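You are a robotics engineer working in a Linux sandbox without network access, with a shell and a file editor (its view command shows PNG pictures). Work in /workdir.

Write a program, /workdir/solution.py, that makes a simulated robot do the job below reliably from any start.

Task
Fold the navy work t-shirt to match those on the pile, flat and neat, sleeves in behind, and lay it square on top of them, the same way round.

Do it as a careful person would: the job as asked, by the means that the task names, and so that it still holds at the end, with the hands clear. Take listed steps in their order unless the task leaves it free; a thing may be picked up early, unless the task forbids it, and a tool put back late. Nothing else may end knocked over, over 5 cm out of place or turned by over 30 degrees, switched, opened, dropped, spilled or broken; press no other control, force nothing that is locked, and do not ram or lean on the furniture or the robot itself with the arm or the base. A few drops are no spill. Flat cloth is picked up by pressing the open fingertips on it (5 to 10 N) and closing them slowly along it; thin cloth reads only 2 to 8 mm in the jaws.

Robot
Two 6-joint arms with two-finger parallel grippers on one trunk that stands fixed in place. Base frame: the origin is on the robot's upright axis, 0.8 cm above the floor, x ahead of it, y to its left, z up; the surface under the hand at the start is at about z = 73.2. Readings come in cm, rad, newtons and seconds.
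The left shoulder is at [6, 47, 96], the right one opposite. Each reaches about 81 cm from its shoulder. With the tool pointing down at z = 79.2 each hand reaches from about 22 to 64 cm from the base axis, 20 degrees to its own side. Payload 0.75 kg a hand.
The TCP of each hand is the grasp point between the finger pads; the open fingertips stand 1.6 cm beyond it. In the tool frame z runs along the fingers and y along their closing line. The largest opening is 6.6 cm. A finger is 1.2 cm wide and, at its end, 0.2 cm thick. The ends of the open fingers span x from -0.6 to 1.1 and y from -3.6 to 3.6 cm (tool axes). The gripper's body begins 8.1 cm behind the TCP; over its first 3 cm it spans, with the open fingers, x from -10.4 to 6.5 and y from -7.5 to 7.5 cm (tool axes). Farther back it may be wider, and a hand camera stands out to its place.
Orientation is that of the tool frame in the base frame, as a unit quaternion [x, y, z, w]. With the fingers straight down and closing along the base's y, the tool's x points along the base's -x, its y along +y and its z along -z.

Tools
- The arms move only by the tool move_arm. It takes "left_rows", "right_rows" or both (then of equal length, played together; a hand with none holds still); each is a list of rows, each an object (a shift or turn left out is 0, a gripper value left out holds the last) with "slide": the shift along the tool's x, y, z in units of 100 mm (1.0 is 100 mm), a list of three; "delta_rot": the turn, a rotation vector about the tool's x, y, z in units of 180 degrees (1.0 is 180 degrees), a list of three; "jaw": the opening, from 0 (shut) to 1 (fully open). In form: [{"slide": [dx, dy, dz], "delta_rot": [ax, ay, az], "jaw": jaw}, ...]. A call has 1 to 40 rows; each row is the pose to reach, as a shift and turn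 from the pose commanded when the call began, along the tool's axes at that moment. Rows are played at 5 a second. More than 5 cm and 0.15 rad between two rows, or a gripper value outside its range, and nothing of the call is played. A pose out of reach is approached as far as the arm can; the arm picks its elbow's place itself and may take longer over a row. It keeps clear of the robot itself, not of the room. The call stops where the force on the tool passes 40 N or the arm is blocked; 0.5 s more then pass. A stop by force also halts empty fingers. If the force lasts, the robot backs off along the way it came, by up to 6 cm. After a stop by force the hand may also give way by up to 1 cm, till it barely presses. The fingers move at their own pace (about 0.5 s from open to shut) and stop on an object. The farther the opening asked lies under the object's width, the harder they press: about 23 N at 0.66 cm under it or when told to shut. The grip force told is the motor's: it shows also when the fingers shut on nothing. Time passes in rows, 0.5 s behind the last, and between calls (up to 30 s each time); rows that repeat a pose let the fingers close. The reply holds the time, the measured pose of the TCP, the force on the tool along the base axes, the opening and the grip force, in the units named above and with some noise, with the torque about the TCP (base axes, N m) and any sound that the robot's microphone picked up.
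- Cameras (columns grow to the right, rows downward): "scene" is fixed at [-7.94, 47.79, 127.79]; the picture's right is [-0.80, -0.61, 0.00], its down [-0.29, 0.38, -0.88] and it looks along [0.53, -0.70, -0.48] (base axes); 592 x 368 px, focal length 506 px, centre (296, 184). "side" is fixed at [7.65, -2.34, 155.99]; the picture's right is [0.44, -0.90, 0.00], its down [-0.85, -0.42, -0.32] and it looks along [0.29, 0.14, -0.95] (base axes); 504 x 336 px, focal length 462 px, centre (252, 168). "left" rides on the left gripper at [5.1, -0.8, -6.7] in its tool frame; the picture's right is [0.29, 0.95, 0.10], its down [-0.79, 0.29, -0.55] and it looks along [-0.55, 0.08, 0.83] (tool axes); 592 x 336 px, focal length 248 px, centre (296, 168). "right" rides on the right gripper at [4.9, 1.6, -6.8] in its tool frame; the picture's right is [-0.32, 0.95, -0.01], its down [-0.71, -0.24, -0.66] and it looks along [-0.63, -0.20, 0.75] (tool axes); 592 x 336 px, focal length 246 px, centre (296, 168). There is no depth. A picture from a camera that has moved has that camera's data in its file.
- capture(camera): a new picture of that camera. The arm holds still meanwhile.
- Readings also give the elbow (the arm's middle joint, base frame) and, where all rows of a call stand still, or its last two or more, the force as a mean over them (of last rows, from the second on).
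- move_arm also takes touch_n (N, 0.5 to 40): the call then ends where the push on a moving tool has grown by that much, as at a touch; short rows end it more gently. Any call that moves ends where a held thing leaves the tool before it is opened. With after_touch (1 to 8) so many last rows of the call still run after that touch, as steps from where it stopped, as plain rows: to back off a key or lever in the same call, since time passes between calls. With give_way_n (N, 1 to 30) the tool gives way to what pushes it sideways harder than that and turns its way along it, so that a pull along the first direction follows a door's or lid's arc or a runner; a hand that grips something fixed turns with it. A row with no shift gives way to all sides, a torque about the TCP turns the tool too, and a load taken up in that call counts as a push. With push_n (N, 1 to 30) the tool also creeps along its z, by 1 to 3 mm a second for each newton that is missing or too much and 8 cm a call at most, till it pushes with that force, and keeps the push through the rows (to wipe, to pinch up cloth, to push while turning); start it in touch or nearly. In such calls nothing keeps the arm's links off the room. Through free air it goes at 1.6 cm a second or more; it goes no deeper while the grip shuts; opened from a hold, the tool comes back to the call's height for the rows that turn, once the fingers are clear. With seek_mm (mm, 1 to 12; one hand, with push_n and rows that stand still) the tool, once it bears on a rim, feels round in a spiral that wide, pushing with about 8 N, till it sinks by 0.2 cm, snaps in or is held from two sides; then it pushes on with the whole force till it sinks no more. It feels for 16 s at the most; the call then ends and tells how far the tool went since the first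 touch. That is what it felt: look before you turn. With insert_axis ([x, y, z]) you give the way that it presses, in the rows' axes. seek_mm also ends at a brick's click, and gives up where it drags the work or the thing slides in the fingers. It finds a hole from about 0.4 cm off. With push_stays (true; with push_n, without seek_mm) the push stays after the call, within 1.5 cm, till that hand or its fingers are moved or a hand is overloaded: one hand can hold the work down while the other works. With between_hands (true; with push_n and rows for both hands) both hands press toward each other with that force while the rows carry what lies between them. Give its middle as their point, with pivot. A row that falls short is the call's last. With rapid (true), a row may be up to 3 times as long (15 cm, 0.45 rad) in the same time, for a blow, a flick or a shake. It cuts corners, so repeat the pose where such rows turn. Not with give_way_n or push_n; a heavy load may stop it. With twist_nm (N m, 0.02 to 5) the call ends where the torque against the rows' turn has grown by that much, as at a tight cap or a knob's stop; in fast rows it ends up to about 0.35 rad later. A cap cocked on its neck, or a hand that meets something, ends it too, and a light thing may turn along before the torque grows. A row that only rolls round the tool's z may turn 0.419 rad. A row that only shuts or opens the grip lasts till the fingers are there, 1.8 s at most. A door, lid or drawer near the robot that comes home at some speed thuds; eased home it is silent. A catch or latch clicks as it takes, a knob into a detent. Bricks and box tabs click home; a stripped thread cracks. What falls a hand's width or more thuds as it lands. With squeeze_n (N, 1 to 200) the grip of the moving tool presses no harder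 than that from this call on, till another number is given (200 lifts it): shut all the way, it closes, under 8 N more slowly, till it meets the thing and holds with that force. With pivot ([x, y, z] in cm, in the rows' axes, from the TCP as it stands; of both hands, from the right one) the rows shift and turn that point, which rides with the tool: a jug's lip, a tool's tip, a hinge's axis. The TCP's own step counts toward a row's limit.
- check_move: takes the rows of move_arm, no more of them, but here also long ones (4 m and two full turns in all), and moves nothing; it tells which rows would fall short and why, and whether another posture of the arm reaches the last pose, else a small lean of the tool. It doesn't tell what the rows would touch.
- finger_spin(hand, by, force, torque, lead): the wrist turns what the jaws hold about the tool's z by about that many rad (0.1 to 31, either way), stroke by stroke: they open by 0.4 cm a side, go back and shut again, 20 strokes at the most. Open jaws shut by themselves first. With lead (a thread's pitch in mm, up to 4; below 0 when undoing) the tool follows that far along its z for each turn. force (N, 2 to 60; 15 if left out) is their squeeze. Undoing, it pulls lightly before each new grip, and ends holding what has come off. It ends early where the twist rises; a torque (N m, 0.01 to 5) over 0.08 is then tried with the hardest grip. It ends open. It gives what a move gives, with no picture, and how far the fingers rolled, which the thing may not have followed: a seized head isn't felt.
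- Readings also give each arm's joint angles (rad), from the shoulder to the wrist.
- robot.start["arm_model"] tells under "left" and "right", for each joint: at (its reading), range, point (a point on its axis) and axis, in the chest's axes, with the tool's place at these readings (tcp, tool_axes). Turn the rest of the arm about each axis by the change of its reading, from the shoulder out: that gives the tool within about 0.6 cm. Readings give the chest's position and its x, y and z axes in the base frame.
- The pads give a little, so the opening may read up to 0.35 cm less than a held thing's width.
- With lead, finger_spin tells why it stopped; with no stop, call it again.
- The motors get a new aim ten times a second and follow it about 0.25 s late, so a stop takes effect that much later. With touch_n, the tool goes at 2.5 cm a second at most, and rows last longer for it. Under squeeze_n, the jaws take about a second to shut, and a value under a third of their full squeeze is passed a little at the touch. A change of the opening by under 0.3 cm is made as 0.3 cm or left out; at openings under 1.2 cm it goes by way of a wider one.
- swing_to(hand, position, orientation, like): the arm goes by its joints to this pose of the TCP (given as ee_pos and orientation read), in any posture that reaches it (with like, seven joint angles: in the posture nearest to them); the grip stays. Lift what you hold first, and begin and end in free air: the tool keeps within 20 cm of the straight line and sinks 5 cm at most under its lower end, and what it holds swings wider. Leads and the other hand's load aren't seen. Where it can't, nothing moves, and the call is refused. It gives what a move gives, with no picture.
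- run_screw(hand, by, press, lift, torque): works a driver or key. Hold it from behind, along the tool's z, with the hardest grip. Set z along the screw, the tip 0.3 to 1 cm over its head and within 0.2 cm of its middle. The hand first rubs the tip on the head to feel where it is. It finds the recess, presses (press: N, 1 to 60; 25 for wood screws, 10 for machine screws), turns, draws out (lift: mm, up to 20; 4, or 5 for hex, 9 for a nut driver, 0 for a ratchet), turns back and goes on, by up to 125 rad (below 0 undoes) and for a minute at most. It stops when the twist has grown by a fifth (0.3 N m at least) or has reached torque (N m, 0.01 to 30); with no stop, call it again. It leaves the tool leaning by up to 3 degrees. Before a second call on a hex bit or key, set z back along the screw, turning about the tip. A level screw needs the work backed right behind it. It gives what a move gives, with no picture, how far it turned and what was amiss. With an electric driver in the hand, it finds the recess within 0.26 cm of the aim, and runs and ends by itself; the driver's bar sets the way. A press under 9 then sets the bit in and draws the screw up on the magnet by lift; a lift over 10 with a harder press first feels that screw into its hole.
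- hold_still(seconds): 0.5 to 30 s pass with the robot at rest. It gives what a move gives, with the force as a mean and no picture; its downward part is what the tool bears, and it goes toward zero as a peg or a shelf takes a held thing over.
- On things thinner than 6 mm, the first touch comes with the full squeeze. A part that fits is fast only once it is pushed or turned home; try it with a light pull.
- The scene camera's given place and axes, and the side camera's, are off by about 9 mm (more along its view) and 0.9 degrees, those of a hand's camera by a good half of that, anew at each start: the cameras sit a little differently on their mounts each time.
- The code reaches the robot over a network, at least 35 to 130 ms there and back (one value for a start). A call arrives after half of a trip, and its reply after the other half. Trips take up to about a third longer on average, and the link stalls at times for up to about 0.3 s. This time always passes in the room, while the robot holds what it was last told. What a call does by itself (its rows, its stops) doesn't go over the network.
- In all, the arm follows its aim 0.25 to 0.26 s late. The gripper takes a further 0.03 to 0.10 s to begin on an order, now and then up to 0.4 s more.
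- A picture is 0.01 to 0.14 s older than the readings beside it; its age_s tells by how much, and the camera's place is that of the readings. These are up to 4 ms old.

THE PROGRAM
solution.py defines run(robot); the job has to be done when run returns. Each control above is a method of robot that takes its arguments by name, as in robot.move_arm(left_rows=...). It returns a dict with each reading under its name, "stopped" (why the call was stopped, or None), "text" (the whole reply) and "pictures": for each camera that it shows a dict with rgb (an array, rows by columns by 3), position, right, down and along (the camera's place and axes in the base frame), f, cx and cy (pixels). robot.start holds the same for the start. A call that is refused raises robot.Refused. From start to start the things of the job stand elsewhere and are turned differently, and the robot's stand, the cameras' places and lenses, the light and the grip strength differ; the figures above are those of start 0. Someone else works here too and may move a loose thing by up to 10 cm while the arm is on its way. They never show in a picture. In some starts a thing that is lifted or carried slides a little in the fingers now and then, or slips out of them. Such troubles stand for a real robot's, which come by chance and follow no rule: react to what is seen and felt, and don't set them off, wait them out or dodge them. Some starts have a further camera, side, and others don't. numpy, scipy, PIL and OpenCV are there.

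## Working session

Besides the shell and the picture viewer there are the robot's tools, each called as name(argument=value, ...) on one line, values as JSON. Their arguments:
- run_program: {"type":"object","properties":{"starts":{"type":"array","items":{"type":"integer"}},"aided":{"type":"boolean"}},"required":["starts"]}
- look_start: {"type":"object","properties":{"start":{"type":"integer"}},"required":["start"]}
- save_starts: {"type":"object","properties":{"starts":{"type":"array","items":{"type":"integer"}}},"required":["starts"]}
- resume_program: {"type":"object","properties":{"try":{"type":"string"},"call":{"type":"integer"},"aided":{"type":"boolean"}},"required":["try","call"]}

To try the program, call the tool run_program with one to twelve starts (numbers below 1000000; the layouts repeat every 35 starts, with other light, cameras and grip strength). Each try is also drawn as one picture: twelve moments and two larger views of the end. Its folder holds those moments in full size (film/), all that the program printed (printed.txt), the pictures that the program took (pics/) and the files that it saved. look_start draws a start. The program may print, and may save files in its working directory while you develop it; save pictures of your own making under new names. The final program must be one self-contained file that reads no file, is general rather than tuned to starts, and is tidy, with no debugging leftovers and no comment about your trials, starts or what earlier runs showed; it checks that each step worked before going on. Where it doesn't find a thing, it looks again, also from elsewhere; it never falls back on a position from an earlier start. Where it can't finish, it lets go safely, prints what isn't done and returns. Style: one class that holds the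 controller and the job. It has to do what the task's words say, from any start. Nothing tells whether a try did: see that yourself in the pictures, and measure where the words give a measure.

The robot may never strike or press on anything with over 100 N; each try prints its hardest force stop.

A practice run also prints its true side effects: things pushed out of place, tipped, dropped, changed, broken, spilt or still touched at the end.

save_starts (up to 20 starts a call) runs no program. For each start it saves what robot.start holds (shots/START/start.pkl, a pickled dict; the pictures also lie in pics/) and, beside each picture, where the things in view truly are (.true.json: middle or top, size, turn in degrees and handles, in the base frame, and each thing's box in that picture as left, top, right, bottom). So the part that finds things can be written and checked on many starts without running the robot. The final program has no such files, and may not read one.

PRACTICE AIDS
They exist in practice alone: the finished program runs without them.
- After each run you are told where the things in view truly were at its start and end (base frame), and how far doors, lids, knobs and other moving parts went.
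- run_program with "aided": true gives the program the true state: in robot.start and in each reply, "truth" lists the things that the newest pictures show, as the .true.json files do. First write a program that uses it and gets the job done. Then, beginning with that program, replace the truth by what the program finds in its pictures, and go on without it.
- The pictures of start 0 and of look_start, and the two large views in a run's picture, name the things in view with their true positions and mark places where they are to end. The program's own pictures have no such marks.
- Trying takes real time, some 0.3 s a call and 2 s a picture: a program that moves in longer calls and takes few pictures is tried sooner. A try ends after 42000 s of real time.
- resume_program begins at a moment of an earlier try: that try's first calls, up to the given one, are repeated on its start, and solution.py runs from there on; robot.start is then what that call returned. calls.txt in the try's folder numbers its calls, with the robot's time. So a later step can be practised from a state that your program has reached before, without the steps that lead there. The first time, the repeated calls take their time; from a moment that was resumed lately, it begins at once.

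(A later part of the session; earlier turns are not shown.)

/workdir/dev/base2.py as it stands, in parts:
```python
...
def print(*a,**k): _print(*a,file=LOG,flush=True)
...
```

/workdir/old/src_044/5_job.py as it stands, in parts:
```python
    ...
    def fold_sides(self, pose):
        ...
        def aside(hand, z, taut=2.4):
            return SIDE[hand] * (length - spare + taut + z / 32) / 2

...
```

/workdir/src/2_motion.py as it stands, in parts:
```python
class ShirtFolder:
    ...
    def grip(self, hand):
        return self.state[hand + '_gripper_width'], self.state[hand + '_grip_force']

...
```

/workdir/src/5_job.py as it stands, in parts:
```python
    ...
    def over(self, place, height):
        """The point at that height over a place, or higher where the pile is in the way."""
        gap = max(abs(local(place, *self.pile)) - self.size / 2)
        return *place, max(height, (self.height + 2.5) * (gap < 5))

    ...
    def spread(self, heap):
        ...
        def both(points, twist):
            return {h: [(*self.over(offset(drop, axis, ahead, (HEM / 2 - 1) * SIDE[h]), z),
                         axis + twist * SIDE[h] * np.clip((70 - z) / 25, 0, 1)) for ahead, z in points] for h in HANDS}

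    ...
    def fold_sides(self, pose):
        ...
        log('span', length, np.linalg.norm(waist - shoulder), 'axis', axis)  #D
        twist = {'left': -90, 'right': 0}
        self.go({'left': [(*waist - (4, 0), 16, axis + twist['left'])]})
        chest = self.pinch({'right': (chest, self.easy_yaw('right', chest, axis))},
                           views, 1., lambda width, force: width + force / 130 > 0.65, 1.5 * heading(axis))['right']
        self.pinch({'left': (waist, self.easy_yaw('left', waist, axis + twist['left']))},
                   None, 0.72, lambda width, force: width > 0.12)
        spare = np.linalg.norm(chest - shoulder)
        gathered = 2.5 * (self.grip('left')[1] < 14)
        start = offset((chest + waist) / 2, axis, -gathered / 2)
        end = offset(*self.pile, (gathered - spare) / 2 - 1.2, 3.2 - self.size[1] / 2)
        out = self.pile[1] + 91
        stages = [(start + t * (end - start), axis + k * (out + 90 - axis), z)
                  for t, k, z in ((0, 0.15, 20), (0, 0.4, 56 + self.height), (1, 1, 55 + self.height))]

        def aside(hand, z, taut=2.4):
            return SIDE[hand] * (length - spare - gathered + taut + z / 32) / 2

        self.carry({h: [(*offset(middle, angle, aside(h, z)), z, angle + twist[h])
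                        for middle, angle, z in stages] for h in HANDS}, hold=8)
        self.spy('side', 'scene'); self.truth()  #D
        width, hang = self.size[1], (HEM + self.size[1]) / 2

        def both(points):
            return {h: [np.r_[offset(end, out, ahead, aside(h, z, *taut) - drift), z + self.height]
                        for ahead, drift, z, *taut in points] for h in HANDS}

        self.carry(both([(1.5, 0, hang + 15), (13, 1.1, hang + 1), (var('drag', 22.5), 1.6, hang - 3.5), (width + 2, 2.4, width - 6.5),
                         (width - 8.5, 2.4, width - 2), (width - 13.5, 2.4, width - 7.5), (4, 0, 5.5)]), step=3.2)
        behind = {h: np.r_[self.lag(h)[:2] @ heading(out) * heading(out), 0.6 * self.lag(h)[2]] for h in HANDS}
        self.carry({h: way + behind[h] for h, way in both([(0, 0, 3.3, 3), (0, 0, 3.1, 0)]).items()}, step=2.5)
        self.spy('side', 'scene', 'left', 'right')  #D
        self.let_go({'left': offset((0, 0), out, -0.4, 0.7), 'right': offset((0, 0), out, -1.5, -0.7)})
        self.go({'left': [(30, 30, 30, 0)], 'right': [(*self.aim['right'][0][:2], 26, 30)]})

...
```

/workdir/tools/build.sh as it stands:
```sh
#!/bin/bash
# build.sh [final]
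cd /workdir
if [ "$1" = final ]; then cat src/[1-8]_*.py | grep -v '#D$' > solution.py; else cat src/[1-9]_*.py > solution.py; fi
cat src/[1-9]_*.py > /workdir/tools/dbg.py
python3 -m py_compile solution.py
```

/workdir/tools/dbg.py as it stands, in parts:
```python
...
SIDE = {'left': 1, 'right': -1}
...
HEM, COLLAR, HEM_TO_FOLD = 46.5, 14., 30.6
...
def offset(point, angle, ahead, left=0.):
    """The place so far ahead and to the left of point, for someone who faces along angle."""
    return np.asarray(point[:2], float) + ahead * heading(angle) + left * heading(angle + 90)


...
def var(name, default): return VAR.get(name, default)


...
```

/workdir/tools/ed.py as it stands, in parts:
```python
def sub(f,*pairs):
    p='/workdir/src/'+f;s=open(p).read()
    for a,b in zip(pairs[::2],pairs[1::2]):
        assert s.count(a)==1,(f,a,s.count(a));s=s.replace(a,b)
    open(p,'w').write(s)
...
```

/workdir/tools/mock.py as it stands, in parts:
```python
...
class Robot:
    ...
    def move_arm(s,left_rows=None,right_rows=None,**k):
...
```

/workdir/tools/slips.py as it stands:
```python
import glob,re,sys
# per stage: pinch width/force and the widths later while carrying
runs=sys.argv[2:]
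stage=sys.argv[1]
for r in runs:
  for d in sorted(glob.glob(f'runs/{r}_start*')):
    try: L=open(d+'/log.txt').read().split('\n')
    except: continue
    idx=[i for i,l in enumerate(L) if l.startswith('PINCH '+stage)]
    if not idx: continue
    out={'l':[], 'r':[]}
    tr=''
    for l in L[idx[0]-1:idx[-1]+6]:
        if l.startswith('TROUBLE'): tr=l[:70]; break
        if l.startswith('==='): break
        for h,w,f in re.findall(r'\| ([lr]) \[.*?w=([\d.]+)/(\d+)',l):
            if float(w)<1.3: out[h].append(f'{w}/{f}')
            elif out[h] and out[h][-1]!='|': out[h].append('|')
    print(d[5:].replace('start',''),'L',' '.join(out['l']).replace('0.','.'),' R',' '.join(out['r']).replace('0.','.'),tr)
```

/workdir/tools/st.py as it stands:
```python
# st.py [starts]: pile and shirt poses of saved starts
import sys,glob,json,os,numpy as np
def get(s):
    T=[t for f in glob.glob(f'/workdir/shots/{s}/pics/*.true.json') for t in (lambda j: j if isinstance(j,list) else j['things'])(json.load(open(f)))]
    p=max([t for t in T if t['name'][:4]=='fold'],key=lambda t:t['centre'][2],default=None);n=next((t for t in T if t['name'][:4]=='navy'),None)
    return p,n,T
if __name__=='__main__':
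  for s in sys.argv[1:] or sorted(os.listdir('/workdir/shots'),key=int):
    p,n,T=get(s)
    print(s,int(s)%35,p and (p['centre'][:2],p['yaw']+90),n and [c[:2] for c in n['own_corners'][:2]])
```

View /workdir/view/a.png

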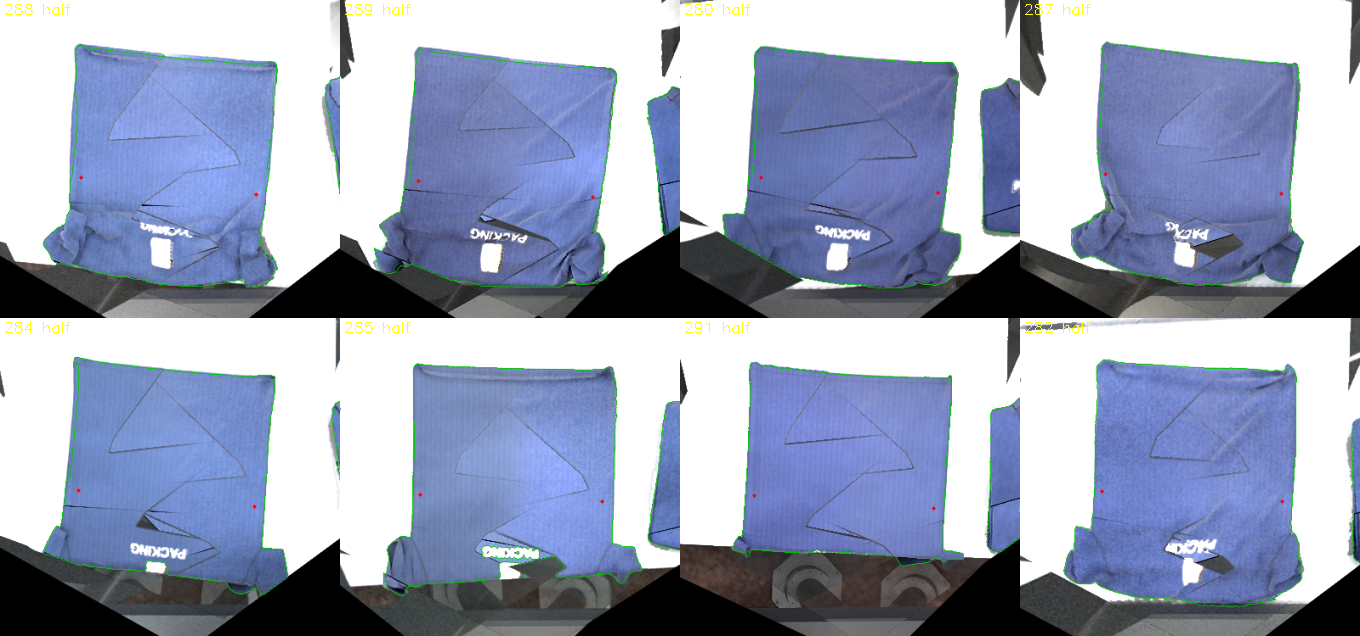

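```bash
cd /workdir && python3 tools/slips.py sides 046 | cut -c1-200; grep -n "regrip\|squeeze" old/src_043/*.py | cut -c1-220; awk '/=== sides/{n++} n==2' runs/046_start289/log.txt | grep -v '^truth' | cut -c1-200 | sed -n 1,40p
```

```text
046_280 L .38/28 .38/28 .35/28 .35/28 .35/28 .35/28  R .64/18 .64/17 .64/17 .64/17 .64/17 
046_282 L .36/21 .36/21 .34/21 .34/22 .32/21 .32/21  R .65/12 .53/22 .53/21 .49/21 .51/21 
046_283 L .47/7 .45/6 .42/6 .42/6 .42/6 .4/5  R .61/20 .59/20 .59/20 .59/20 .59/20 
046_284 L .36/33 .36/33 .34/33 .34/33 .33/33 .33/33  R .61/25 .6/25 .6/25 .6/26 .6/25 
046_285 L .63/26 .63/26 .54/23 .54/23 .51/22 .51/21  R .6/25 .57/24 .57/24 .57/24 .57/24 
046_286 L .38/33 .38/33 .34/33 .34/33 .34/33 .34/33  R .58/24 .56/23 .56/24 .52/23 .52/23 
046_287 L .38/13 .38/12 .38/12 .38/12 .38/11  R .58/21 .51/33 .51/33 .51/34 
046_288 L .63/6 .63/5 .59/4 .59/4 .57/4 .42/33  R .67/25 .61/23 .61/22 .59/22 .59/22 
046_289 L .41/7 .38/7 .38/7 .38/6 .35/6  R .7/10 .67/9 .67/10 .67/10 
046_290 L .33/34 .33/33 .3/33 .3/33 .3/33 .3/33  R .78/6 .75/5 .75/6 .75/5 .75/5 
046_291 L .78/12 .59/8 .43/23 .43/23 .43/23 .43/23  R .74/18 .7/17 .7/17 .66/17 .7/17 
old/src_043/2_motion.py:158:            self.glide({h: [down[h]] * 2 for h in wanting}, jaw=0, squeeze_n=60)
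old/src_043/2_motion.py:159:            loose = {h: [down[h]] for h in wanting if self.state[h + '_grip_force'] < var('regrip', 0)}
old/src_043/2_motion.py:162:                self.glide(loose, jaw=0, squeeze_n=200)
old/src_043/2_motion.py:164:                       jaw=0, squeeze_n=200)
=== sides t=130.3 real=948 #102
[ 950 t=132.7 #103] | l [44.3 25. 30.9] e=[-0.2 0.1 -1.1] ln=5 F=[-5 2 -3] w=6.55/0 | r [ 35.9 -12.3 31.1] e=[ 0.1 -0.3 -0.9] ln=5 F=[-4 -6 -3] w=6.61/0
fold end [58.11 29.36] [61.54 18.57]
span 26.0871514323034 26.234504297883372 axis 13.51958712105865
[ 953 t=135.1 #107] | l [56.9 18.5 14.8] e=[-0.6 -0.1 -1.2] ln=6 F=[-7 2 -1] w=6.55/0
[ 954 t=137.3 #108] | r [31.5 10. 8.5] e=[-0.4 -0.8 -1.5] ln=25 F=[-2 -7 1] w=6.61/0
moved right 0 depth 0.2
[ 959 t=138.5 #110] | r [35.9 11.9 1.4] e=[-0.7 -0.7 -1.3] ln=38 F=[-1 -4 2] w=6.61/0
[ 981 t=139.6 #111] | r [36.7 13. 1. ] e=[-0.5 0. 0.2] ln=38 F=[-3 -8 10] w=6.58/0
[ 1111 t=145.4 #112] | r [37. 13. 1.] e=[-0.2 -0. 0.1] ln=38 F=[ 0 -1 8] w=0.72/11
[ 1135 t=146.6 #113] | r [36.7 12.3 1.1] e=[-0.4 -0.7 -2.7] ln=38 F=[ 3 9 -3] w=0.7/10
PINCH sides 0 {'right': (0.7, 10.4)}
[ 1151 t=147.5 #114] | l [60.9 21.5 10.2] e=[-0.1 0.4 -0.7] ln=16 F=[1 0 1] w=4.76/0
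[ 1165 t=148.5 #115] | l [61. 19.3 1.1] e=[-0.5 0.7 -1.2] ln=19 F=[-6 2 1] w=4.76/0
[ 1184 t=149.7 #116] | l [61.7 18.6 0.2] e=[-0.2 0.6 -0.3] ln=19 F=[-7 4 8] w=4.76/0
[ 1294 t=155.4 #117] | l [61.8 18.3 0.2] e=[-0.1 0.2 -0.3] ln=19 F=[0 0 8] w=0.41/7
[ 1317 t=156.6 #118] | l [61. 18.6 0.5] e=[-0.9 0.5 -3. ] ln=19 F=[ 3 -1 -2] w=0.38/7
PINCH sides 0 {'left': (0.38, 6.6)}
  !! strain left [ 32.2  -19.47 133.14] 0.13985358198649323
[ 1451 t=165.2 #119] | l [ 33.1 -20. 56.3] e=[ 0.9 -0.6 -2.3] ln=108 F=[-3 4 -4] w=0.38/7 | r [ 51.1 -38.7 57.3] e=[ 0.5 0.8 -1.2] ln=50 F=[3 3 5] w=0.67/9
[ 1469 t=166.6 #120] | l [ 33.1 -20. 56.3] e=[ 0.9 -0.6 -2.2] ln=108 F=[-2 4 -3] w=0.38/6 | r [ 51.1 -38.7 57.3] e=[ 0.5 0.8 -1.2] ln=50 F=[3 4 5] w=0.67/10
[ 1583 t=173.8 #123] | l [ 35.8 -16.6 7.4] e=[ 0.1 0.8 -1.6] ln=34 F=[-3 9 0] w=0.35/6 | r [ 52.4 -36.1 7.5] e=[-0.6 0.1 -1.6] ln=0 F=[6 3 0] w=0.67/10
[ 1612 t=175.0 #124] | l [ 33.1 -21. 6.4] e=[ 0. 0.5 -1.2] ln=44 F=[ 0 -1 2] w=0.35/6 | r [ 49.1 -38.2 6.3] e=[-0.3 -0.4 -1.3] ln=0 F=[ 5 0 -1] w=0.67/10
[ 1654 t=177.1 #129] | l [ 32.4 -20.4 11.7] e=[ 0.1 0.8 -4. ] ln=44 F=[ 0 0 -2] w=2.96/0 | r [ 48. -39.3 13.7] e=[-0.9 0. -1.9] ln=0 F=[ 0 1 -2] w=2.96/0
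[ 1669 t=181.3 #130] | l [30.1 29.8 29.4] e=[ 0.1 -0.2 -0.6] ln=0 F=[ 2 -2 1] w=2.96/0 | r [ 48.5 -39.2 24.1] e=[-0.4 0.1 -1.9] ln=0 F=[ 0 1 -3] w=2.96/0
=== pat t=181.3 real=1669 #130
[ 1781 t=189.9 #131] | r [ 51.6 -10.7 10.7] e=[-11.5 11.9 -2.8] ln=12 F=[ 2 0 -1] w=6.55/0
[ 1824 t=193.8 #132] | r [ 62.4 -22.8 10.3] e=[-0.8 -0.2 -3.2] ln=12 F=[ 0 0 -1] w=6.55/0
=== check t=193.8 real=1824 #132
[ 1831 t=196.2 #133] | r [ 36.3 -24.1 34.6] e=[ 0.1 -0. -1.4] ln=5 F=[ 0 0 -2] w=6.55/0
[ 1832 t=197.7 #135] | r [ 43.7 -31.9 35.3] e=[-0.2 0. -0.7] ln=5 F=[-5 -2 -4] w=6.55/0
inspect beyond 1.1 fit 0.67 angle -2.5 [0.16 1.39]
[ 1834 t=198.9 #139] | l [30. 29.8 29.4] e=[ 0. -0.2 -0.6] ln=0 F=[ 3 -3 0] w=2.96/0 | r [ 44.1 -31.7 34.9] e=[ 0.2 0.2 -1.1] ln=0 F=[5 3 4] w=6.55/0
[ 1835 t=200.3 #140] | l [31.6 30.1 29.3] e=[-0.4 0.1 -0.7] ln=0 F=[-3 1 -2] w=6.55/0 | r [ 32.2 -30. 29.4] e=[ 0.2 0. -0.6] ln=0 F=[2 2 1] w=6.55/0
=== return t=200.3 real=1835 #140
stroke (array([ 49.5 , -22.65]), np.float64(-48.45)) (array([ 54.49, -27.83]), np.float64(-20.159965133666994)) [ 31.62 -15.19 -48.45  35.21 -29.74 -20.16]
[ 1837 t=203.2 #141] | r [ 28.1 -11.7 1.5] e=[-0.2 -0.2 -0.2] ln=0 F=[0 1 1] w=6.55/0
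[ 1867 t=205.8 #142] | r [ 34.9 -29.9 0.9] e=[-0.8 0. -0.8] ln=0 F=[ 2 2 -3] w=6.55/0
[ 1873 t=207.5 #143] | r [ 29.8 -28.5 16.8] e=[-0.7 -0.5 -1.2] ln=0 F=[ 0 -1 -2] w=6.55/0
[ 1874 t=209.5 #144] | r [ 40.1 -30.5 35.2] e=[-0.3 0.1 -0.8] ln=10 F=[-5 -2 -3] w=6.55/0
```

```bash
cd /workdir && sed -n 156,166p old/src_043/2_motion.py | cut -c1-200; cat old/src_043/var.json | cut -c1-300; echo; for f in runs/043_start*/log.txt; do grep -B5 '^PINCH' $f | grep -v '^--' | awk -v f=$f '{a[NR%6]=$0} /^PINCH/{s=""; for(i=NR-5;i<NR;i++){l=a[i%6]; o=""; while(match(l,/w=[0-9.]+\/[0-9]+/)){o=o" "substr(l,RSTART+2,RLENGTH-2); l=substr(l,RSTART+RLENGTH)}; s=s" >"o}; if (gsub(/ 0\./," .",s)>4 || s~/\.[0-9]+\/[0-9]+ > \.[0-9]+\/[0-9]+ > \.[0-9]+\/[0-9]+ > /) print substr(f,15,3), $2, s}'; done; grep -L squeeze_n runs/*/solution.py | sed 's/_start.*//' | uniq | tr '\n' ' '
```

```text
                       views=None if more else views)
            down = {h: self.aim[h] for h in wanting}
            self.glide({h: [down[h]] * 2 for h in wanting}, jaw=0, squeeze_n=60)
            loose = {h: [down[h]] for h in wanting if self.state[h + '_grip_force'] < var('regrip', 0)}
            if loose:
                self.glide(loose, jaw=0.2)
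                self.glide(loose, jaw=0, squeeze_n=200)
            self.glide({h: [(tip + d * UP, axes) for d in (0.2, 1, 3)] for h, (tip, axes) in down.items()},
                       jaw=0, squeeze_n=200)
            log('PINCH', self.stage, more, {h: (self.state[h + '_gripper_width'], self.state[h + '_grip_force']) for h in wanting})  #D
            wanting = [h for h in wanting if not (self.holds(h, *enough) if more < 2 else self.holds(h))]
{"227": {"regrip": 12}, "236": {"regrip": 12}, "243": {"regrip": 12}, "244": {"regrip": 12}, "245": {"regrip": 12}, "246": {"regrip": 12}, "247": {"regrip": 12}, "248": {"regrip": 12}, "249": {"regrip": 12}, "250": {"regrip": 12}, "251": {"regrip": 12}, "252": {"regrip": 12}}

227 half  > 4.63/0 4.58/0 > .34/34 .6/4 > 1.27/0 > .51/5 > .34/33 .46/4
243 half  > 4.6/0 4.58/0 > .38/30 .47/7 > 1.35/0 > .42/12 > .38/30 .4/11
244 half  > 4.58/0 4.6/0 > .49/6 .81/4 > 1.27/0 1.27/0 > .45/9 .55/6 > .44/8 .49/4
246 half  > 4.58/0 > .42/24 .47/8 > 1.35/0 > .45/4 > .42/25 .45/4
247 half  > 4.58/0 4.58/0 > .32/33 .67/6 > 1.25/0 > .38/33 > .32/33 .38/33
248 half  > 4.57/0 4.66/0 > .82/5 .42/33 > 1.31/0 > .44/8 > .42/7 .41/32
249 half  > 4.56/0 4.59/0 > .73/5 .34/30 > 1.29/0 > .42/29 > .42/29 .32/29
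250 half  > 4.56/0 4.59/0 > .34/25 .64/7 > 1.34/0 > .42/4 > .34/25 .42/4
251 spread  > 3.98/0 3.98/0 > .22/31 .29/6 > 1.27/0 > .24/31 > .22/31 .24/31
251 half  > 4.58/0 4.66/0 > .64/5 .43/19 > 1.32/0 > .43/31 > .42/31 .43/19
252 half  > 4.65/0 4.58/0 > .63/6 .42/10 > 1.3/0 1.29/0 > .43/8 .49/4 > .42/7 .34/33
runs/004 runs/005 runs/006 runs/007 runs/008 runs/009 
```

```bash
cd /workdir && awk '/=== half/,/=== sides/' runs/046_start290/log.txt | grep -v '^truth' | cut -c1-200 | head -14; sed -n 72,82p runs/046_start290/calls.txt | cut -c1-150
cat > solution.py <<'EOF'
def run(robot):
    h = 'left'
    print(robot.start[h + '_gripper_width'], robot.start[h + '_grip_force'])
    def jaw(j, n=1, **kw):
        r = robot.move_arm(**{h + '_rows': [{'slide': [0, 0, 0], 'jaw': j}] * n}, **kw)
        print(j, kw, r['time_s'], r[h + '_gripper_width'], r[h + '_grip_force'], r['stopped'], [k for k in r if len(k) > 24])
    jaw(0, squeeze_n=200)
    jaw(0, squeeze_n=20)
    jaw(0, squeeze_n=200)
    jaw(0.05)
    jaw(0)
    jaw(0.08)
    jaw(0)
    jaw(0.12)
    jaw(0)
EOF
```

```text
=== half t=68.7 real=326 #60
[ 332 t=72.5 #61] | l [48.9 29.8 30. ] e=[ 0.3 0.1 -2. ] ln=5 F=[ 0 -1 -2] w=6.6/0 | r [ 45.7 -23.7 30.2] e=[ 0.3 -0.2 -1.8] ln=5 F=[ 0 0 -2] w=6.57/0
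[ 334 t=74.3 #64] | l [35.5 23.4 31. ] e=[ 0.6 -0.1 -1. ] ln=15 F=[ 5 -4 2] w=6.6/0 | r [ 31.6 -16.1 30.7] e=[ 0.2 0.2 -1.3] ln=15 F=[4 4 2] w=6.57/0
waist fit 2.00 [ 1.3 -1.6]
[ 337 t=76.8 #68] | l [44.8 25.8 11. ] e=[-0. -0.1 -0. ] ln=0 F=[ 1 -1 2] w=4.59/0 | r [ 39.2 -15.7 10.6] e=[-0.4 -0. -0.4] ln=0 F=[1 1 1] w=4.59/0
moved left 0 depth 0.2
moved right 0 depth 0.0
[ 340 t=78.2 #71] | l [44.6 25.8 1.7] e=[-0.2 -0.1 -0.3] ln=0 F=[ 1 -1 2] w=4.59/0 | r [ 39.3 -15.8 1.6] e=[-0.4 -0.1 -0.4] ln=0 F=[0 1 1] w=4.59/0
[ 358 t=79.4 #72] | l [44.6 26. -0.2] e=[-0.4 0. -0.3] ln=0 F=[-3 0 6] w=4.59/0 | r [ 39.5 -15.7 0.2] e=[-0.4 -0. 0.1] ln=0 F=[-4 -4 12] w=4.56/0
[ 371 t=80.2 #73] | l [44.7 25.9 -0.2] e=[-0.3 -0. 0. ] ln=0 F=[-4 2 11] w=4.59/0
[ 455 t=86.0 #74] | l [45. 25.9 -0.2] e=[-0. -0.1 0. ] ln=0 F=[ 1 -1 11] w=0.51/9 | r [ 39.7 -15.5 0.2] e=[-0.2 0.1 0.1] ln=0 F=[-2 -1 10] w=0.33/33
[ 471 t=87.2 #75] | l [44.3 26.2 1.2] e=[-0.7 0.3 -1.6] ln=0 F=[ 2 -1 -2] w=0.48/8 | r [ 39.2 -16. 1.5] e=[-0.7 -0.3 -1.7] ln=0 F=[ 2 4 -2] w=0.33/33
PINCH half 0 {'left': (0.48, 7.6), 'right': (0.33, 32.8)}
[ 516 t=90.9 #77] | l [21.9 15.6 41.1] e=[ 0.2 -0.1 -0.9] ln=0 F=[-1 3 -6] w=0.48/8 | r [ 32.8 -28. 40.9] e=[ 0.2 0.1 -1.1] ln=0 F=[ 0 1 -3] w=0.33/33
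72 79.4 s move_arm
73 80.2 s move_arm
74 86.0 s move_arm
75 87.2 s move_arm
76 87.3 s capture
77 90.9 s move_arm
78 91.0 s capture
79 95.7 s move_arm
80 97.5 s move_arm
81 100.3 s move_arm
82 100.3 s capture
```

resume_program(try="046_start290", call=74, aided=true)

```text
start 290: the program ran to its end; ended at 95 s after 9 calls; force stops 0; side effects: work tee is still touched; picture: runs/047_start290/film.png
truly, at the start (base frame, cm): navy work t-shirt middle [38.0, 1.0, 76.1], its own corners (two of the hem, then the upper outer ends) [[20.6, -8.1, 74.5], [29.1, 20.3, 74.8], [52.7, 20.4, 74.8], [33.6, -17.5, 76.8]], the middle of its top edge [51.6, -0.2, 75.2], 31% lying open
truly, at the end (base frame, cm): navy work t-shirt middle [39.3, 5.3, 75.2], its own corners (two of the hem, then the upper outer ends) [[66.7, -19.9, 76.6], [73.7, 25.8, 75.5], [23.5, 31.4, 75.4], [17.7, -17.2, 74.5]], the middle of its top edge [26.5, 7.4, 74.5], 73% lying open; folded work t-shirt middle [43.2, -44.3, 77.3], turned -94.0 degrees; folded work t-shirt middle [43.7, -45.5, 75.2], turned -96.0 degrees; punch comb middle [47.7, 62.3, 77.9], turned -91.0 degrees; punch comb middle [47.8, 67.1, 78.0], turned -91.0 degrees
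0.51 9.2
0 {'squeeze_n': 200} 86.8 0.51 9.1 None ["left joints allow a turn about the tool's z of"]
0 {'squeeze_n': 20} 88.1 0.42 20.9 None ["left joints allow a turn about the tool's z of"]
0 {'squeeze_n': 200} 88.9 0.36 32.7 None ["left joints allow a turn about the tool's z of"]
0.05 {} 89.7 0.36 32.8 None ["left joints allow a turn about the tool's z of"]
0 {} 90.5 0.36 33.3 None ["left joints allow a turn about the tool's z of"]
0.08 {} 91.9 0.39 23.7 None ["left joints allow a turn about the tool's z of"]
0 {} 92.9 0.36 32.9 None ["left joints allow a turn about the tool's z of"]
0.12 {} 94.0 0.75 0.3 None ["left joints allow a turn about the tool's z of"]
0 {} 95.0 0.39 30.0 None ["left joints allow a turn about the tool's z of"]
```

```bash
cd /workdir; cat > solution.py <<'EOF'
def run(robot):
    H = 'left', 'right'
    def jaw(j, n=1, **kw):
        r = robot.move_arm(**{h + '_rows': [{'slide': [0, 0, 0], 'jaw': j}] * n for h in H}, **kw)
        print(j, kw, r['time_s'], [(r[h + '_gripper_width'], r[h + '_grip_force']) for h in H], r['stopped'])
    jaw(0, 1, squeeze_n=18)
    jaw(0, 1)
    jaw(0, squeeze_n=200)
    jaw(0, squeeze_n=18)
    jaw(0, squeeze_n=200)
EOF
```

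```text
(no output)
```

resume_program(try="046_start290", call=73, aided=true)

```text
start 290: the program ran to its end; ended at 88 s after 5 calls; force stops 0; side effects: work tee is still touched; picture: runs/048_start290/film.png
truly, at the start (base frame, cm): navy work t-shirt middle [38.0, 1.0, 76.1], its own corners (two of the hem, then the upper outer ends) [[20.6, -8.1, 74.5], [29.1, 20.3, 74.8], [52.7, 20.4, 74.8], [33.6, -17.5, 76.8]], the middle of its top edge [51.6, -0.2, 75.2], 31% lying open
truly, at the end (base frame, cm): navy work t-shirt middle [39.3, 5.2, 75.2], its own corners (two of the hem, then the upper outer ends) [[66.6, -19.9, 76.5], [73.1, 25.9, 75.4], [23.5, 31.5, 75.5], [17.8, -17.2, 74.5]], the middle of its top edge [26.5, 7.3, 74.5], 72% lying open; folded work t-shirt middle [43.2, -44.3, 77.3], turned -94.0 degrees; folded work t-shirt middle [43.7, -45.5, 75.2], turned -96.0 degrees; punch comb middle [47.7, 62.3, 77.9], turned -91.0 degrees; punch comb middle [47.8, 67.1, 78.0], turned -91.0 degrees
0 {'squeeze_n': 18} 83.3 [(0.39, 18.1), (0.39, 17.1)] None
0 {} 84.1 [(0.39, 17.9), (0.39, 17.0)] None
0 {'squeeze_n': 200} 85.4 [(0.36, 32.8), (0.33, 33.0)] None
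0 {'squeeze_n': 18} 86.6 [(0.39, 17.4), (0.36, 17.7)] None
0 {'squeeze_n': 200} 87.9 [(0.36, 33.0), (0.33, 32.8)] None
```

```bash
cd /workdir && cat tools/ed.py && python3 - <<'EOF'
import sys; sys.path.insert(0,'tools')
from ed import *
sub('src/2_motion.py', "jaw=0, squeeze_n=60)", "jaw=0, squeeze_n=18)")
sub('src/5_job.py', """        gathered = 2.5 * (self.grip('left')[1] < 14)
        start = offset((chest + waist) / 2, axis, -gathered / 2)
        end = offset(*self.pile, (gathered - spare) / 2 - 1.2, 3.2 - self.size[1] / 2)
""", """        start, end = (chest + waist) / 2, offset(*self.pile, -spare / 2 - 0.8, 3.2 - self.size[1] / 2)
""", "(length - spare - gathered + taut + z / 32)", "(length - spare + taut + z / 32)", "var('drag', 22.5)", "22.5",
"""            return {h: [(*self.over(offset(drop, axis, ahead, (HEM / 2 - 1) * SIDE[h]), z),""",
"""            return {h: [(*self.over(offset(drop, axis, ahead, (HEM / 2 - (1 if z < 10 else 1.8)) * SIDE[h]), z),""")
EOF
echo '{}' > src/var.json; tools/build.sh; python3 tools/st.py $(seq 293 318) | cut -c1-120
```

```text
def sub(f,*pairs):
    p='/workdir/src/'+f;s=open(p).read()
    for a,b in zip(pairs[::2],pairs[1::2]):
        assert s.count(a)==1,(f,a,s.count(a));s=s.replace(a,b)
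    open(p,'w').write(s)
def put(f,start,end,text):
    p='/workdir/src/'+f;s=open(p).read();a=s.index(start);b=s.index(end,a+1) if end else len(s)
    open(p,'w').write(s[:a]+text+s[b:])
293 13 ([58.7, -34.9], -5.0) [[35.7, -5.3], [34.6, 24.4]]
294 14 ([11.1, -58.6], -41.0) [[19.4, -17.1], [46.0, -4.0]]
295 15 ([52.2, -41.1], -3.0) [[30.9, -12.8], [29.1, 16.8]]
296 16 ([40.6, -34.7], 5.0) [[31.0, -9.8], [24.8, 19.2]]
297 17 ([53.8, -30.8], 3.0) [[34.6, 6.3], [32.1, 35.9]]
298 18 ([47.9, -45.5], 1.0) [[26.6, -7.8], [26.7, 21.9]]
299 19 ([69.3, -16.8], 31.0) [[33.6, -0.6], [17.0, 24.0]]
300 20 ([55.5, -36.8], -15.0) [[35.4, -10.5], [32.9, 19.0]]
301 21 ([50.0, -52.6], -6.0) [[23.5, -23.9], [20.9, 5.7]]
302 22 ([47.2, -30.8], -4.0) [[32.9, -1.6], [23.5, 26.5]]
303 23 ([46.6, -46.5], -18.0) [[29.7, -19.9], [31.4, 9.7]]
304 24 None [[32.1, -4.3], [39.3, 24.5]]
305 25 ([48.1, -34.4], 9.0) [[30.7, -6.5], [25.1, 22.6]]
306 26 ([41.8, -41.3], 1.0) [[27.3, -13.3], [21.4, 15.8]]
307 27 None [[34.8, -10.5], [33.6, 19.2]]
308 28 ([43.0, -41.8], 20.0) [[23.7, -16.6], [21.9, 13.0]]
309 29 ([46.9, -39.2], 7.0) [[30.6, -10.2], [25.5, 19.1]]
310 30 ([46.8, -39.7], -12.0) [[33.7, -12.7], [30.8, 16.9]]
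311 31 ([48.7, -38.0], -2.0) [[30.4, -9.2], [23.1, 19.5]]
312 32 ([56.4, -49.3], 15.0) [[26.6, -19.3], [25.7, 10.3]]
313 33 ([48.7, -32.6], 11.0) [[24.2, 4.7], [25.4, 34.3]]
314 34 ([54.8, -33.8], 1.0) [[28.3, 7.0], [30.5, 36.6]]
315 0 ([47.8, -39.8], 0.0) [[23.5, -7.2], [22.0, 22.5]]
316 1 None [[31.0, -6.8], [34.6, 22.6]]
317 2 None [[17.5, -6.7], [19.6, 22.9]]
318 3 None [[22.8, -8.9], [19.6, 20.6]]Traceback (most recent call last):
  File "<stdin>", line 3, in <module>
  File "/workdir/tools/ed.py", line 2, in sub
    p='/workdir/src/'+f;s=open(p).read()
                          ~~~~^^^
FileNotFoundError: [Errno 2] No such file or directory: '/workdir/src/src/2_motion.py'
```

```bash
cd /workdir && python3 - <<'EOF'
import sys; sys.path.insert(0,'tools')
from ed import *
sub('2_motion.py', "jaw=0, squeeze_n=60)", "jaw=0, squeeze_n=18)")
sub('5_job.py', """        gathered = 2.5 * (self.grip('left')[1] < 14)
        start = offset((chest + waist) / 2, axis, -gathered / 2)
        end = offset(*self.pile, (gathered - spare) / 2 - 1.2, 3.2 - self.size[1] / 2)
""", """        start, end = (chest + waist) / 2, offset(*self.pile, -spare / 2 - 0.8, 3.2 - self.size[1] / 2)
""", "(length - spare - gathered + taut + z / 32)", "(length - spare + taut + z / 32)", "var('drag', 22.5)", "22.5",
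"""            return {h: [(*self.over(offset(drop, axis, ahead, (HEM / 2 - 1) * SIDE[h]), z),""",
"""            return {h: [(*self.over(offset(drop, axis, ahead, (HEM / 2 - (1 if z < 10 else 1.8)) * SIDE[h]), z),""")
EOF
tools/build.sh; grep -n "var(" src/[1-5]*.py
```

```text
(no output)
```

run_program(starts=[293,295,296,297,298,300,301,302,303,305,281,289], aided=true)

```text
start 293: the program ran to its end; ended at 230 s after 159 calls; force stops 0; side effects: none; picture: runs/049_start293/film.png
truly, at the start (base frame, cm): navy work t-shirt middle [49.2, 9.1, 75.5], its own corners (two of the hem, then the upper outer ends) [[35.7, -5.3, 73.9], [34.6, 24.4, 74.2], [56.9, 32.1, 74.2], [51.0, -9.9, 76.2]], the middle of its top edge [62.5, 12.3, 74.6], 32% lying open; folded work t-shirt middle [58.7, -34.9, 76.7], turned -95.0 degrees
truly, at the end (base frame, cm): navy work t-shirt middle [58.2, -33.0, 78.8], its own corners (two of the hem, then the upper outer ends) [[70.5, -29.0, 77.8], [69.7, -39.1, 77.8], [64.3, -32.4, 79.5], [66.9, -35.4, 77.8]], the middle of its top edge [77.0, -35.9, 77.8], 31% lying open; folded work t-shirt middle [58.5, -32.7, 76.7], turned -93.0 degrees; folded work t-shirt middle [59.3, -34.2, 74.6], turned -95.0 degrees

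start 295: the program ran to its end; ended at 245 s after 159 calls; force stops 0; side effects: none; picture: runs/049_start295/film.png
truly, at the start (base frame, cm): navy work t-shirt middle [44.0, 1.8, 76.3], its own corners (two of the hem, then the upper outer ends) [[30.9, -12.8, 74.7], [29.1, 16.8, 75.0], [51.2, 25.0, 75.0], [46.3, -17.2, 77.0]], the middle of its top edge [57.3, 5.3, 75.4], 32% lying open; folded work t-shirt middle [52.2, -41.1, 77.5], turned -93.0 degrees
truly, at the end (base frame, cm): navy work t-shirt middle [49.7, -39.4, 79.5], its own corners (two of the hem, then the upper outer ends) [[61.2, -33.5, 78.6], [62.8, -42.8, 78.6], [56.2, -34.8, 79.0], [56.3, -42.4, 78.6]], the middle of its top edge [68.0, -40.1, 78.6], 30% lying open; folded work t-shirt middle [50.8, -39.6, 77.5], turned -93.0 degrees; folded work t-shirt middle [52.1, -41.3, 75.4], turned -93.0 degrees

start 296: the program ran to its end; ended at 270 s after 170 calls; force stops 0; side effects: none; picture: runs/049_start296/film.png
truly, at the start (base frame, cm): navy work t-shirt middle [41.8, 6.7, 75.4], its own corners (two of the hem, then the upper outer ends) [[31.0, -9.8, 73.8], [24.8, 19.2, 74.1], [45.4, 30.7, 74.1], [46.9, -11.7, 76.1]], the middle of its top edge [54.3, 12.2, 74.5], 32% lying open; folded work t-shirt middle [40.6, -34.7, 76.6], turned -85.0 degrees; folded work t-shirt middle [41.1, -34.8, 74.6], turned -87.0 degrees; punch comb middle [47.3, 72.1, 77.2], turned -91.0 degrees
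truly, at the end (base frame, cm): navy work t-shirt middle [38.0, -33.6, 78.7], its own corners (two of the hem, then the upper outer ends) [[50.0, -26.8, 78.5], [51.5, -39.1, 77.7], [46.4, -31.1, 78.5], [44.3, -35.7, 77.7]], the middle of its top edge [56.1, -33.9, 77.7], 30% lying open; folded work t-shirt middle [38.1, -32.5, 76.6], turned -90.0 degrees; folded work t-shirt middle [38.6, -33.1, 74.6], turned -92.0 degrees

start 297: the program ran to its end; ended at 242 s after 163 calls; force stops 0; side effects: none; picture: runs/049_start297/film.png
truly, at the start (base frame, cm): navy work t-shirt middle [47.4, 21.2, 75.2], its own corners (two of the hem, then the upper outer ends) [[34.6, 6.3, 73.6], [32.1, 35.9, 73.9], [54.0, 44.6, 73.9], [50.1, 2.3, 75.9]], the middle of its top edge [60.5, 25.1, 74.3], 32% lying open; folded work t-shirt middle [53.8, -30.8, 76.4], turned -87.0 degrees; folded work t-shirt middle [54.5, -32.0, 74.3], turned -90.0 degrees
truly, at the end (base frame, cm): navy work t-shirt middle [52.8, -29.9, 78.6], its own corners (two of the hem, then the upper outer ends) [[64.6, -26.5, 78.6], [63.6, -33.1, 77.9], [61.4, -24.4, 79.3], [58.9, -32.5, 77.8]], the middle of its top edge [71.6, -30.7, 75.5], 30% lying open; folded work t-shirt middle [51.7, -30.1, 76.4], turned -87.0 degrees; folded work t-shirt middle [52.7, -31.5, 74.3], turned -89.0 degrees

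start 298: the program ran to its end; ended at 240 s after 156 calls; force stops 0; side effects: none; picture: runs/049_start298/film.png
truly, at the start (base frame, cm): navy work t-shirt middle [40.7, 5.9, 75.0], its own corners (two of the hem, then the upper outer ends) [[26.6, -7.8, 73.5], [26.7, 21.9, 73.7], [49.3, 28.6, 73.7], [41.7, -13.1, 75.7]], the middle of its top edge [54.1, 8.6, 74.1], 32% lying open; folded work t-shirt middle [47.9, -45.5, 76.2], turned -89.0 degrees; folded work t-shirt middle [48.4, -46.0, 74.2], turned -92.0 degrees
truly, at the end (base frame, cm): navy work t-shirt middle [46.0, -45.2, 78.3], its own corners (two of the hem, then the upper outer ends) [[56.9, -41.6, 77.9], [58.1, -48.8, 77.7], [53.7, -45.3, 78.2], [54.5, -48.2, 77.3]], the middle of its top edge [63.8, -46.0, 75.2], 30% lying open; folded work t-shirt middle [44.4, -44.6, 76.2], turned -88.0 degrees; folded work t-shirt middle [45.8, -44.8, 74.2], turned -89.0 degrees

start 300: the program ran to its end; ended at 211 s after 148 calls; force stops 0; side effects: none; picture: runs/049_start300/film.png
truly, at the start (base frame, cm): navy work t-shirt middle [48.2, 4.4, 76.5], its own corners (two of the hem, then the upper outer ends) [[35.4, -10.5, 74.9], [32.9, 19.0, 75.2], [54.8, 27.7, 75.2], [50.9, -14.5, 77.2]], the middle of its top edge [61.3, 8.2, 75.6], 32% lying open; folded work t-shirt middle [55.5, -36.8, 77.7], turned -105.0 degrees; folded work t-shirt middle [55.5, -36.9, 75.7], turned -108.0 degrees
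truly, at the end (base frame, cm): navy work t-shirt middle [54.6, -35.8, 79.8], its own corners (two of the hem, then the upper outer ends) [[63.3, -39.1, 79.2], [63.3, -45.8, 79.9], [62.3, -40.2, 80.4], [60.0, -42.0, 78.8]], the middle of its top edge [72.6, -43.3, 78.8], 32% lying open; folded work t-shirt middle [56.4, -36.6, 77.7], turned -108.0 degrees; folded work t-shirt middle [56.8, -36.7, 75.7], turned -109.0 degrees

start 301: the program ran to its end; ended at 264 s after 167 calls; force stops 0; side effects: none; picture: runs/049_start301/film.png
truly, at the start (base frame, cm): navy work t-shirt middle [36.2, -8.9, 76.5], its own corners (two of the hem, then the upper outer ends) [[23.5, -23.9, 75.0], [20.9, 5.7, 75.2], [42.7, 14.5, 75.2], [39.0, -27.8, 77.2]], the middle of its top edge [49.3, -5.0, 75.6], 32% lying open; folded work t-shirt middle [50.0, -52.6, 77.7], turned -96.0 degrees; folded work t-shirt middle [50.4, -54.1, 75.7], turned -99.0 degrees
truly, at the end (base frame, cm): navy work t-shirt middle [48.1, -51.6, 79.8], its own corners (two of the hem, then the upper outer ends) [[59.4, -50.2, 79.3], [61.2, -57.5, 78.9], [55.9, -49.6, 80.4], [54.7, -56.6, 78.8]], the middle of its top edge [66.8, -52.7, 78.9], 30% lying open; folded work t-shirt middle [49.0, -51.2, 77.7], turned -96.0 degrees; folded work t-shirt middle [50.0, -52.7, 75.7], turned -97.0 degrees

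start 302: the program ran to its end; ended at 212 s after 154 calls; force stops 0; side effects: work pile was pushed out of place; picture: runs/049_start302/film.png
truly, at the start (base frame, cm): navy work t-shirt middle [41.8, 15.9, 76.2], its own corners (two of the hem, then the upper outer ends) [[32.9, -1.6, 74.6], [23.5, 26.5, 74.9], [42.7, 40.2, 74.9], [48.9, -1.8, 76.9]], the middle of its top edge [53.7, 22.8, 75.3], 32% lying open; folded work t-shirt middle [47.2, -30.8, 77.4], turned -94.0 degrees; folded work t-shirt middle [47.6, -32.0, 75.3], turned -96.0 degrees
truly, at the end (base frame, cm): navy work t-shirt middle [44.4, -21.9, 79.5], its own corners (two of the hem, then the upper outer ends) [[53.9, -28.7, 78.5], [49.3, -36.2, 78.5], [52.7, -26.2, 80.2], [46.3, -29.3, 78.5]], the middle of its top edge [55.4, -36.0, 78.5], 30% lying open; folded work t-shirt middle [45.0, -21.8, 77.4], turned -144.0 degrees; folded work t-shirt middle [44.2, -23.2, 75.3], turned -143.0 degrees
The pile is not back in its place: a move ended early (right hand out of reach, approached as far as the arm can).

start 303: the program ran to its end; ended at 253 s after 159 calls; force stops 0; side effects: none; picture: runs/049_start303/film.png
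truly, at the start (base frame, cm): navy work t-shirt middle [44.5, -7.0, 75.9], its own corners (two of the hem, then the upper outer ends) [[29.7, -19.9, 74.3], [31.4, 9.7, 74.6], [54.3, 15.2, 74.6], [44.5, -26.0, 76.6]], the middle of its top edge [58.1, -5.0, 75.0], 32% lying open; folded work t-shirt middle [46.6, -46.5, 77.1], turned -108.0 degrees
truly, at the end (base frame, cm): navy work t-shirt middle [44.2, -45.4, 79.2], its own corners (two of the hem, then the upper outer ends) [[58.1, -44.2, 78.2], [52.8, -54.7, 78.4], [51.4, -46.6, 78.6], [49.2, -52.1, 78.2]], the middle of its top edge [62.3, -51.5, 78.2], 30% lying open; folded work t-shirt middle [44.4, -46.4, 77.1], turned -109.0 degrees; folded work t-shirt middle [45.1, -47.3, 75.1], turned -111.0 degrees

start 305: the program ran to its end; ended at 256 s after 167 calls; force stops 0; side effects: none; picture: runs/049_start305/film.png
truly, at the start (base frame, cm): navy work t-shirt middle [41.9, 9.7, 75.4], its own corners (two of the hem, then the upper outer ends) [[30.7, -6.5, 73.9], [25.1, 22.6, 74.1], [46.0, 33.6, 74.1], [46.5, -8.8, 76.1]], the middle of its top edge [54.6, 14.9, 74.5], 31% lying open; folded work t-shirt middle [48.1, -34.4, 76.6], turned -81.0 degrees; folded work t-shirt middle [48.5, -34.9, 74.6], turned -83.0 degrees
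truly, at the end (base frame, cm): navy work t-shirt middle [44.4, -34.5, 78.6], its own corners (two of the hem, then the upper outer ends) [[52.6, -29.9, 78.2], [58.8, -38.0, 78.1], [52.4, -31.2, 78.5], [52.0, -36.1, 78.0]], the middle of its top edge [63.5, -31.6, 77.8], 31% lying open; folded work t-shirt middle [45.6, -33.5, 76.6], turned -80.0 degrees; folded work t-shirt middle [45.9, -34.8, 74.6], turned -80.0 degrees

start 281: the program ran to its end; ended at 253 s after 164 calls; force stops 0; side effects: none; picture: runs/049_start281/film.png
truly, at the start (base frame, cm): navy work t-shirt middle [46.6, 5.2, 75.9], its own corners (two of the hem, then the upper outer ends) [[31.0, -6.8, 74.4], [34.6, 22.6, 74.6], [57.9, 26.7, 74.6], [45.4, -13.8, 76.6]], the middle of its top edge [60.3, 6.3, 75.0], 32% lying open
truly, at the end (base frame, cm): navy work t-shirt middle [60.1, -39.9, 79.2], its own corners (two of the hem, then the upper outer ends) [[69.3, -30.9, 78.5], [75.4, -42.3, 78.3], [69.3, -38.0, 78.6], [69.0, -40.3, 78.2]], the middle of its top edge [78.4, -36.8, 78.3], 31% lying open; folded work t-shirt middle [61.1, -39.2, 77.1], turned -79.0 degrees; folded work t-shirt middle [61.3, -39.8, 75.1], turned -82.0 degrees

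start 289: the program ran to its end; ended at 254 s after 167 calls; force stops 0; side effects: none; picture: runs/049_start289/film.png
truly, at the start (base frame, cm): navy work t-shirt middle [41.7, 12.8, 76.2], its own corners (two of the hem, then the upper outer ends) [[34.5, -5.5, 74.7], [22.4, 21.6, 74.9], [40.2, 37.0, 74.9], [50.4, -4.1, 76.9]], the middle of its top edge [52.8, 20.8, 75.3], 32% lying open
truly, at the end (base frame, cm): navy work t-shirt middle [51.5, -32.7, 79.5], its own corners (two of the hem, then the upper outer ends) [[62.5, -28.2, 78.5], [67.8, -38.0, 78.6], [57.8, -29.2, 80.3], [57.7, -34.6, 78.7]], the middle of its top edge [69.5, -30.2, 78.6], 29% lying open; folded work t-shirt middle [53.5, -32.2, 77.4], turned -80.0 degrees; folded work t-shirt middle [54.0, -32.4, 75.4], turned -82.0 degrees
```

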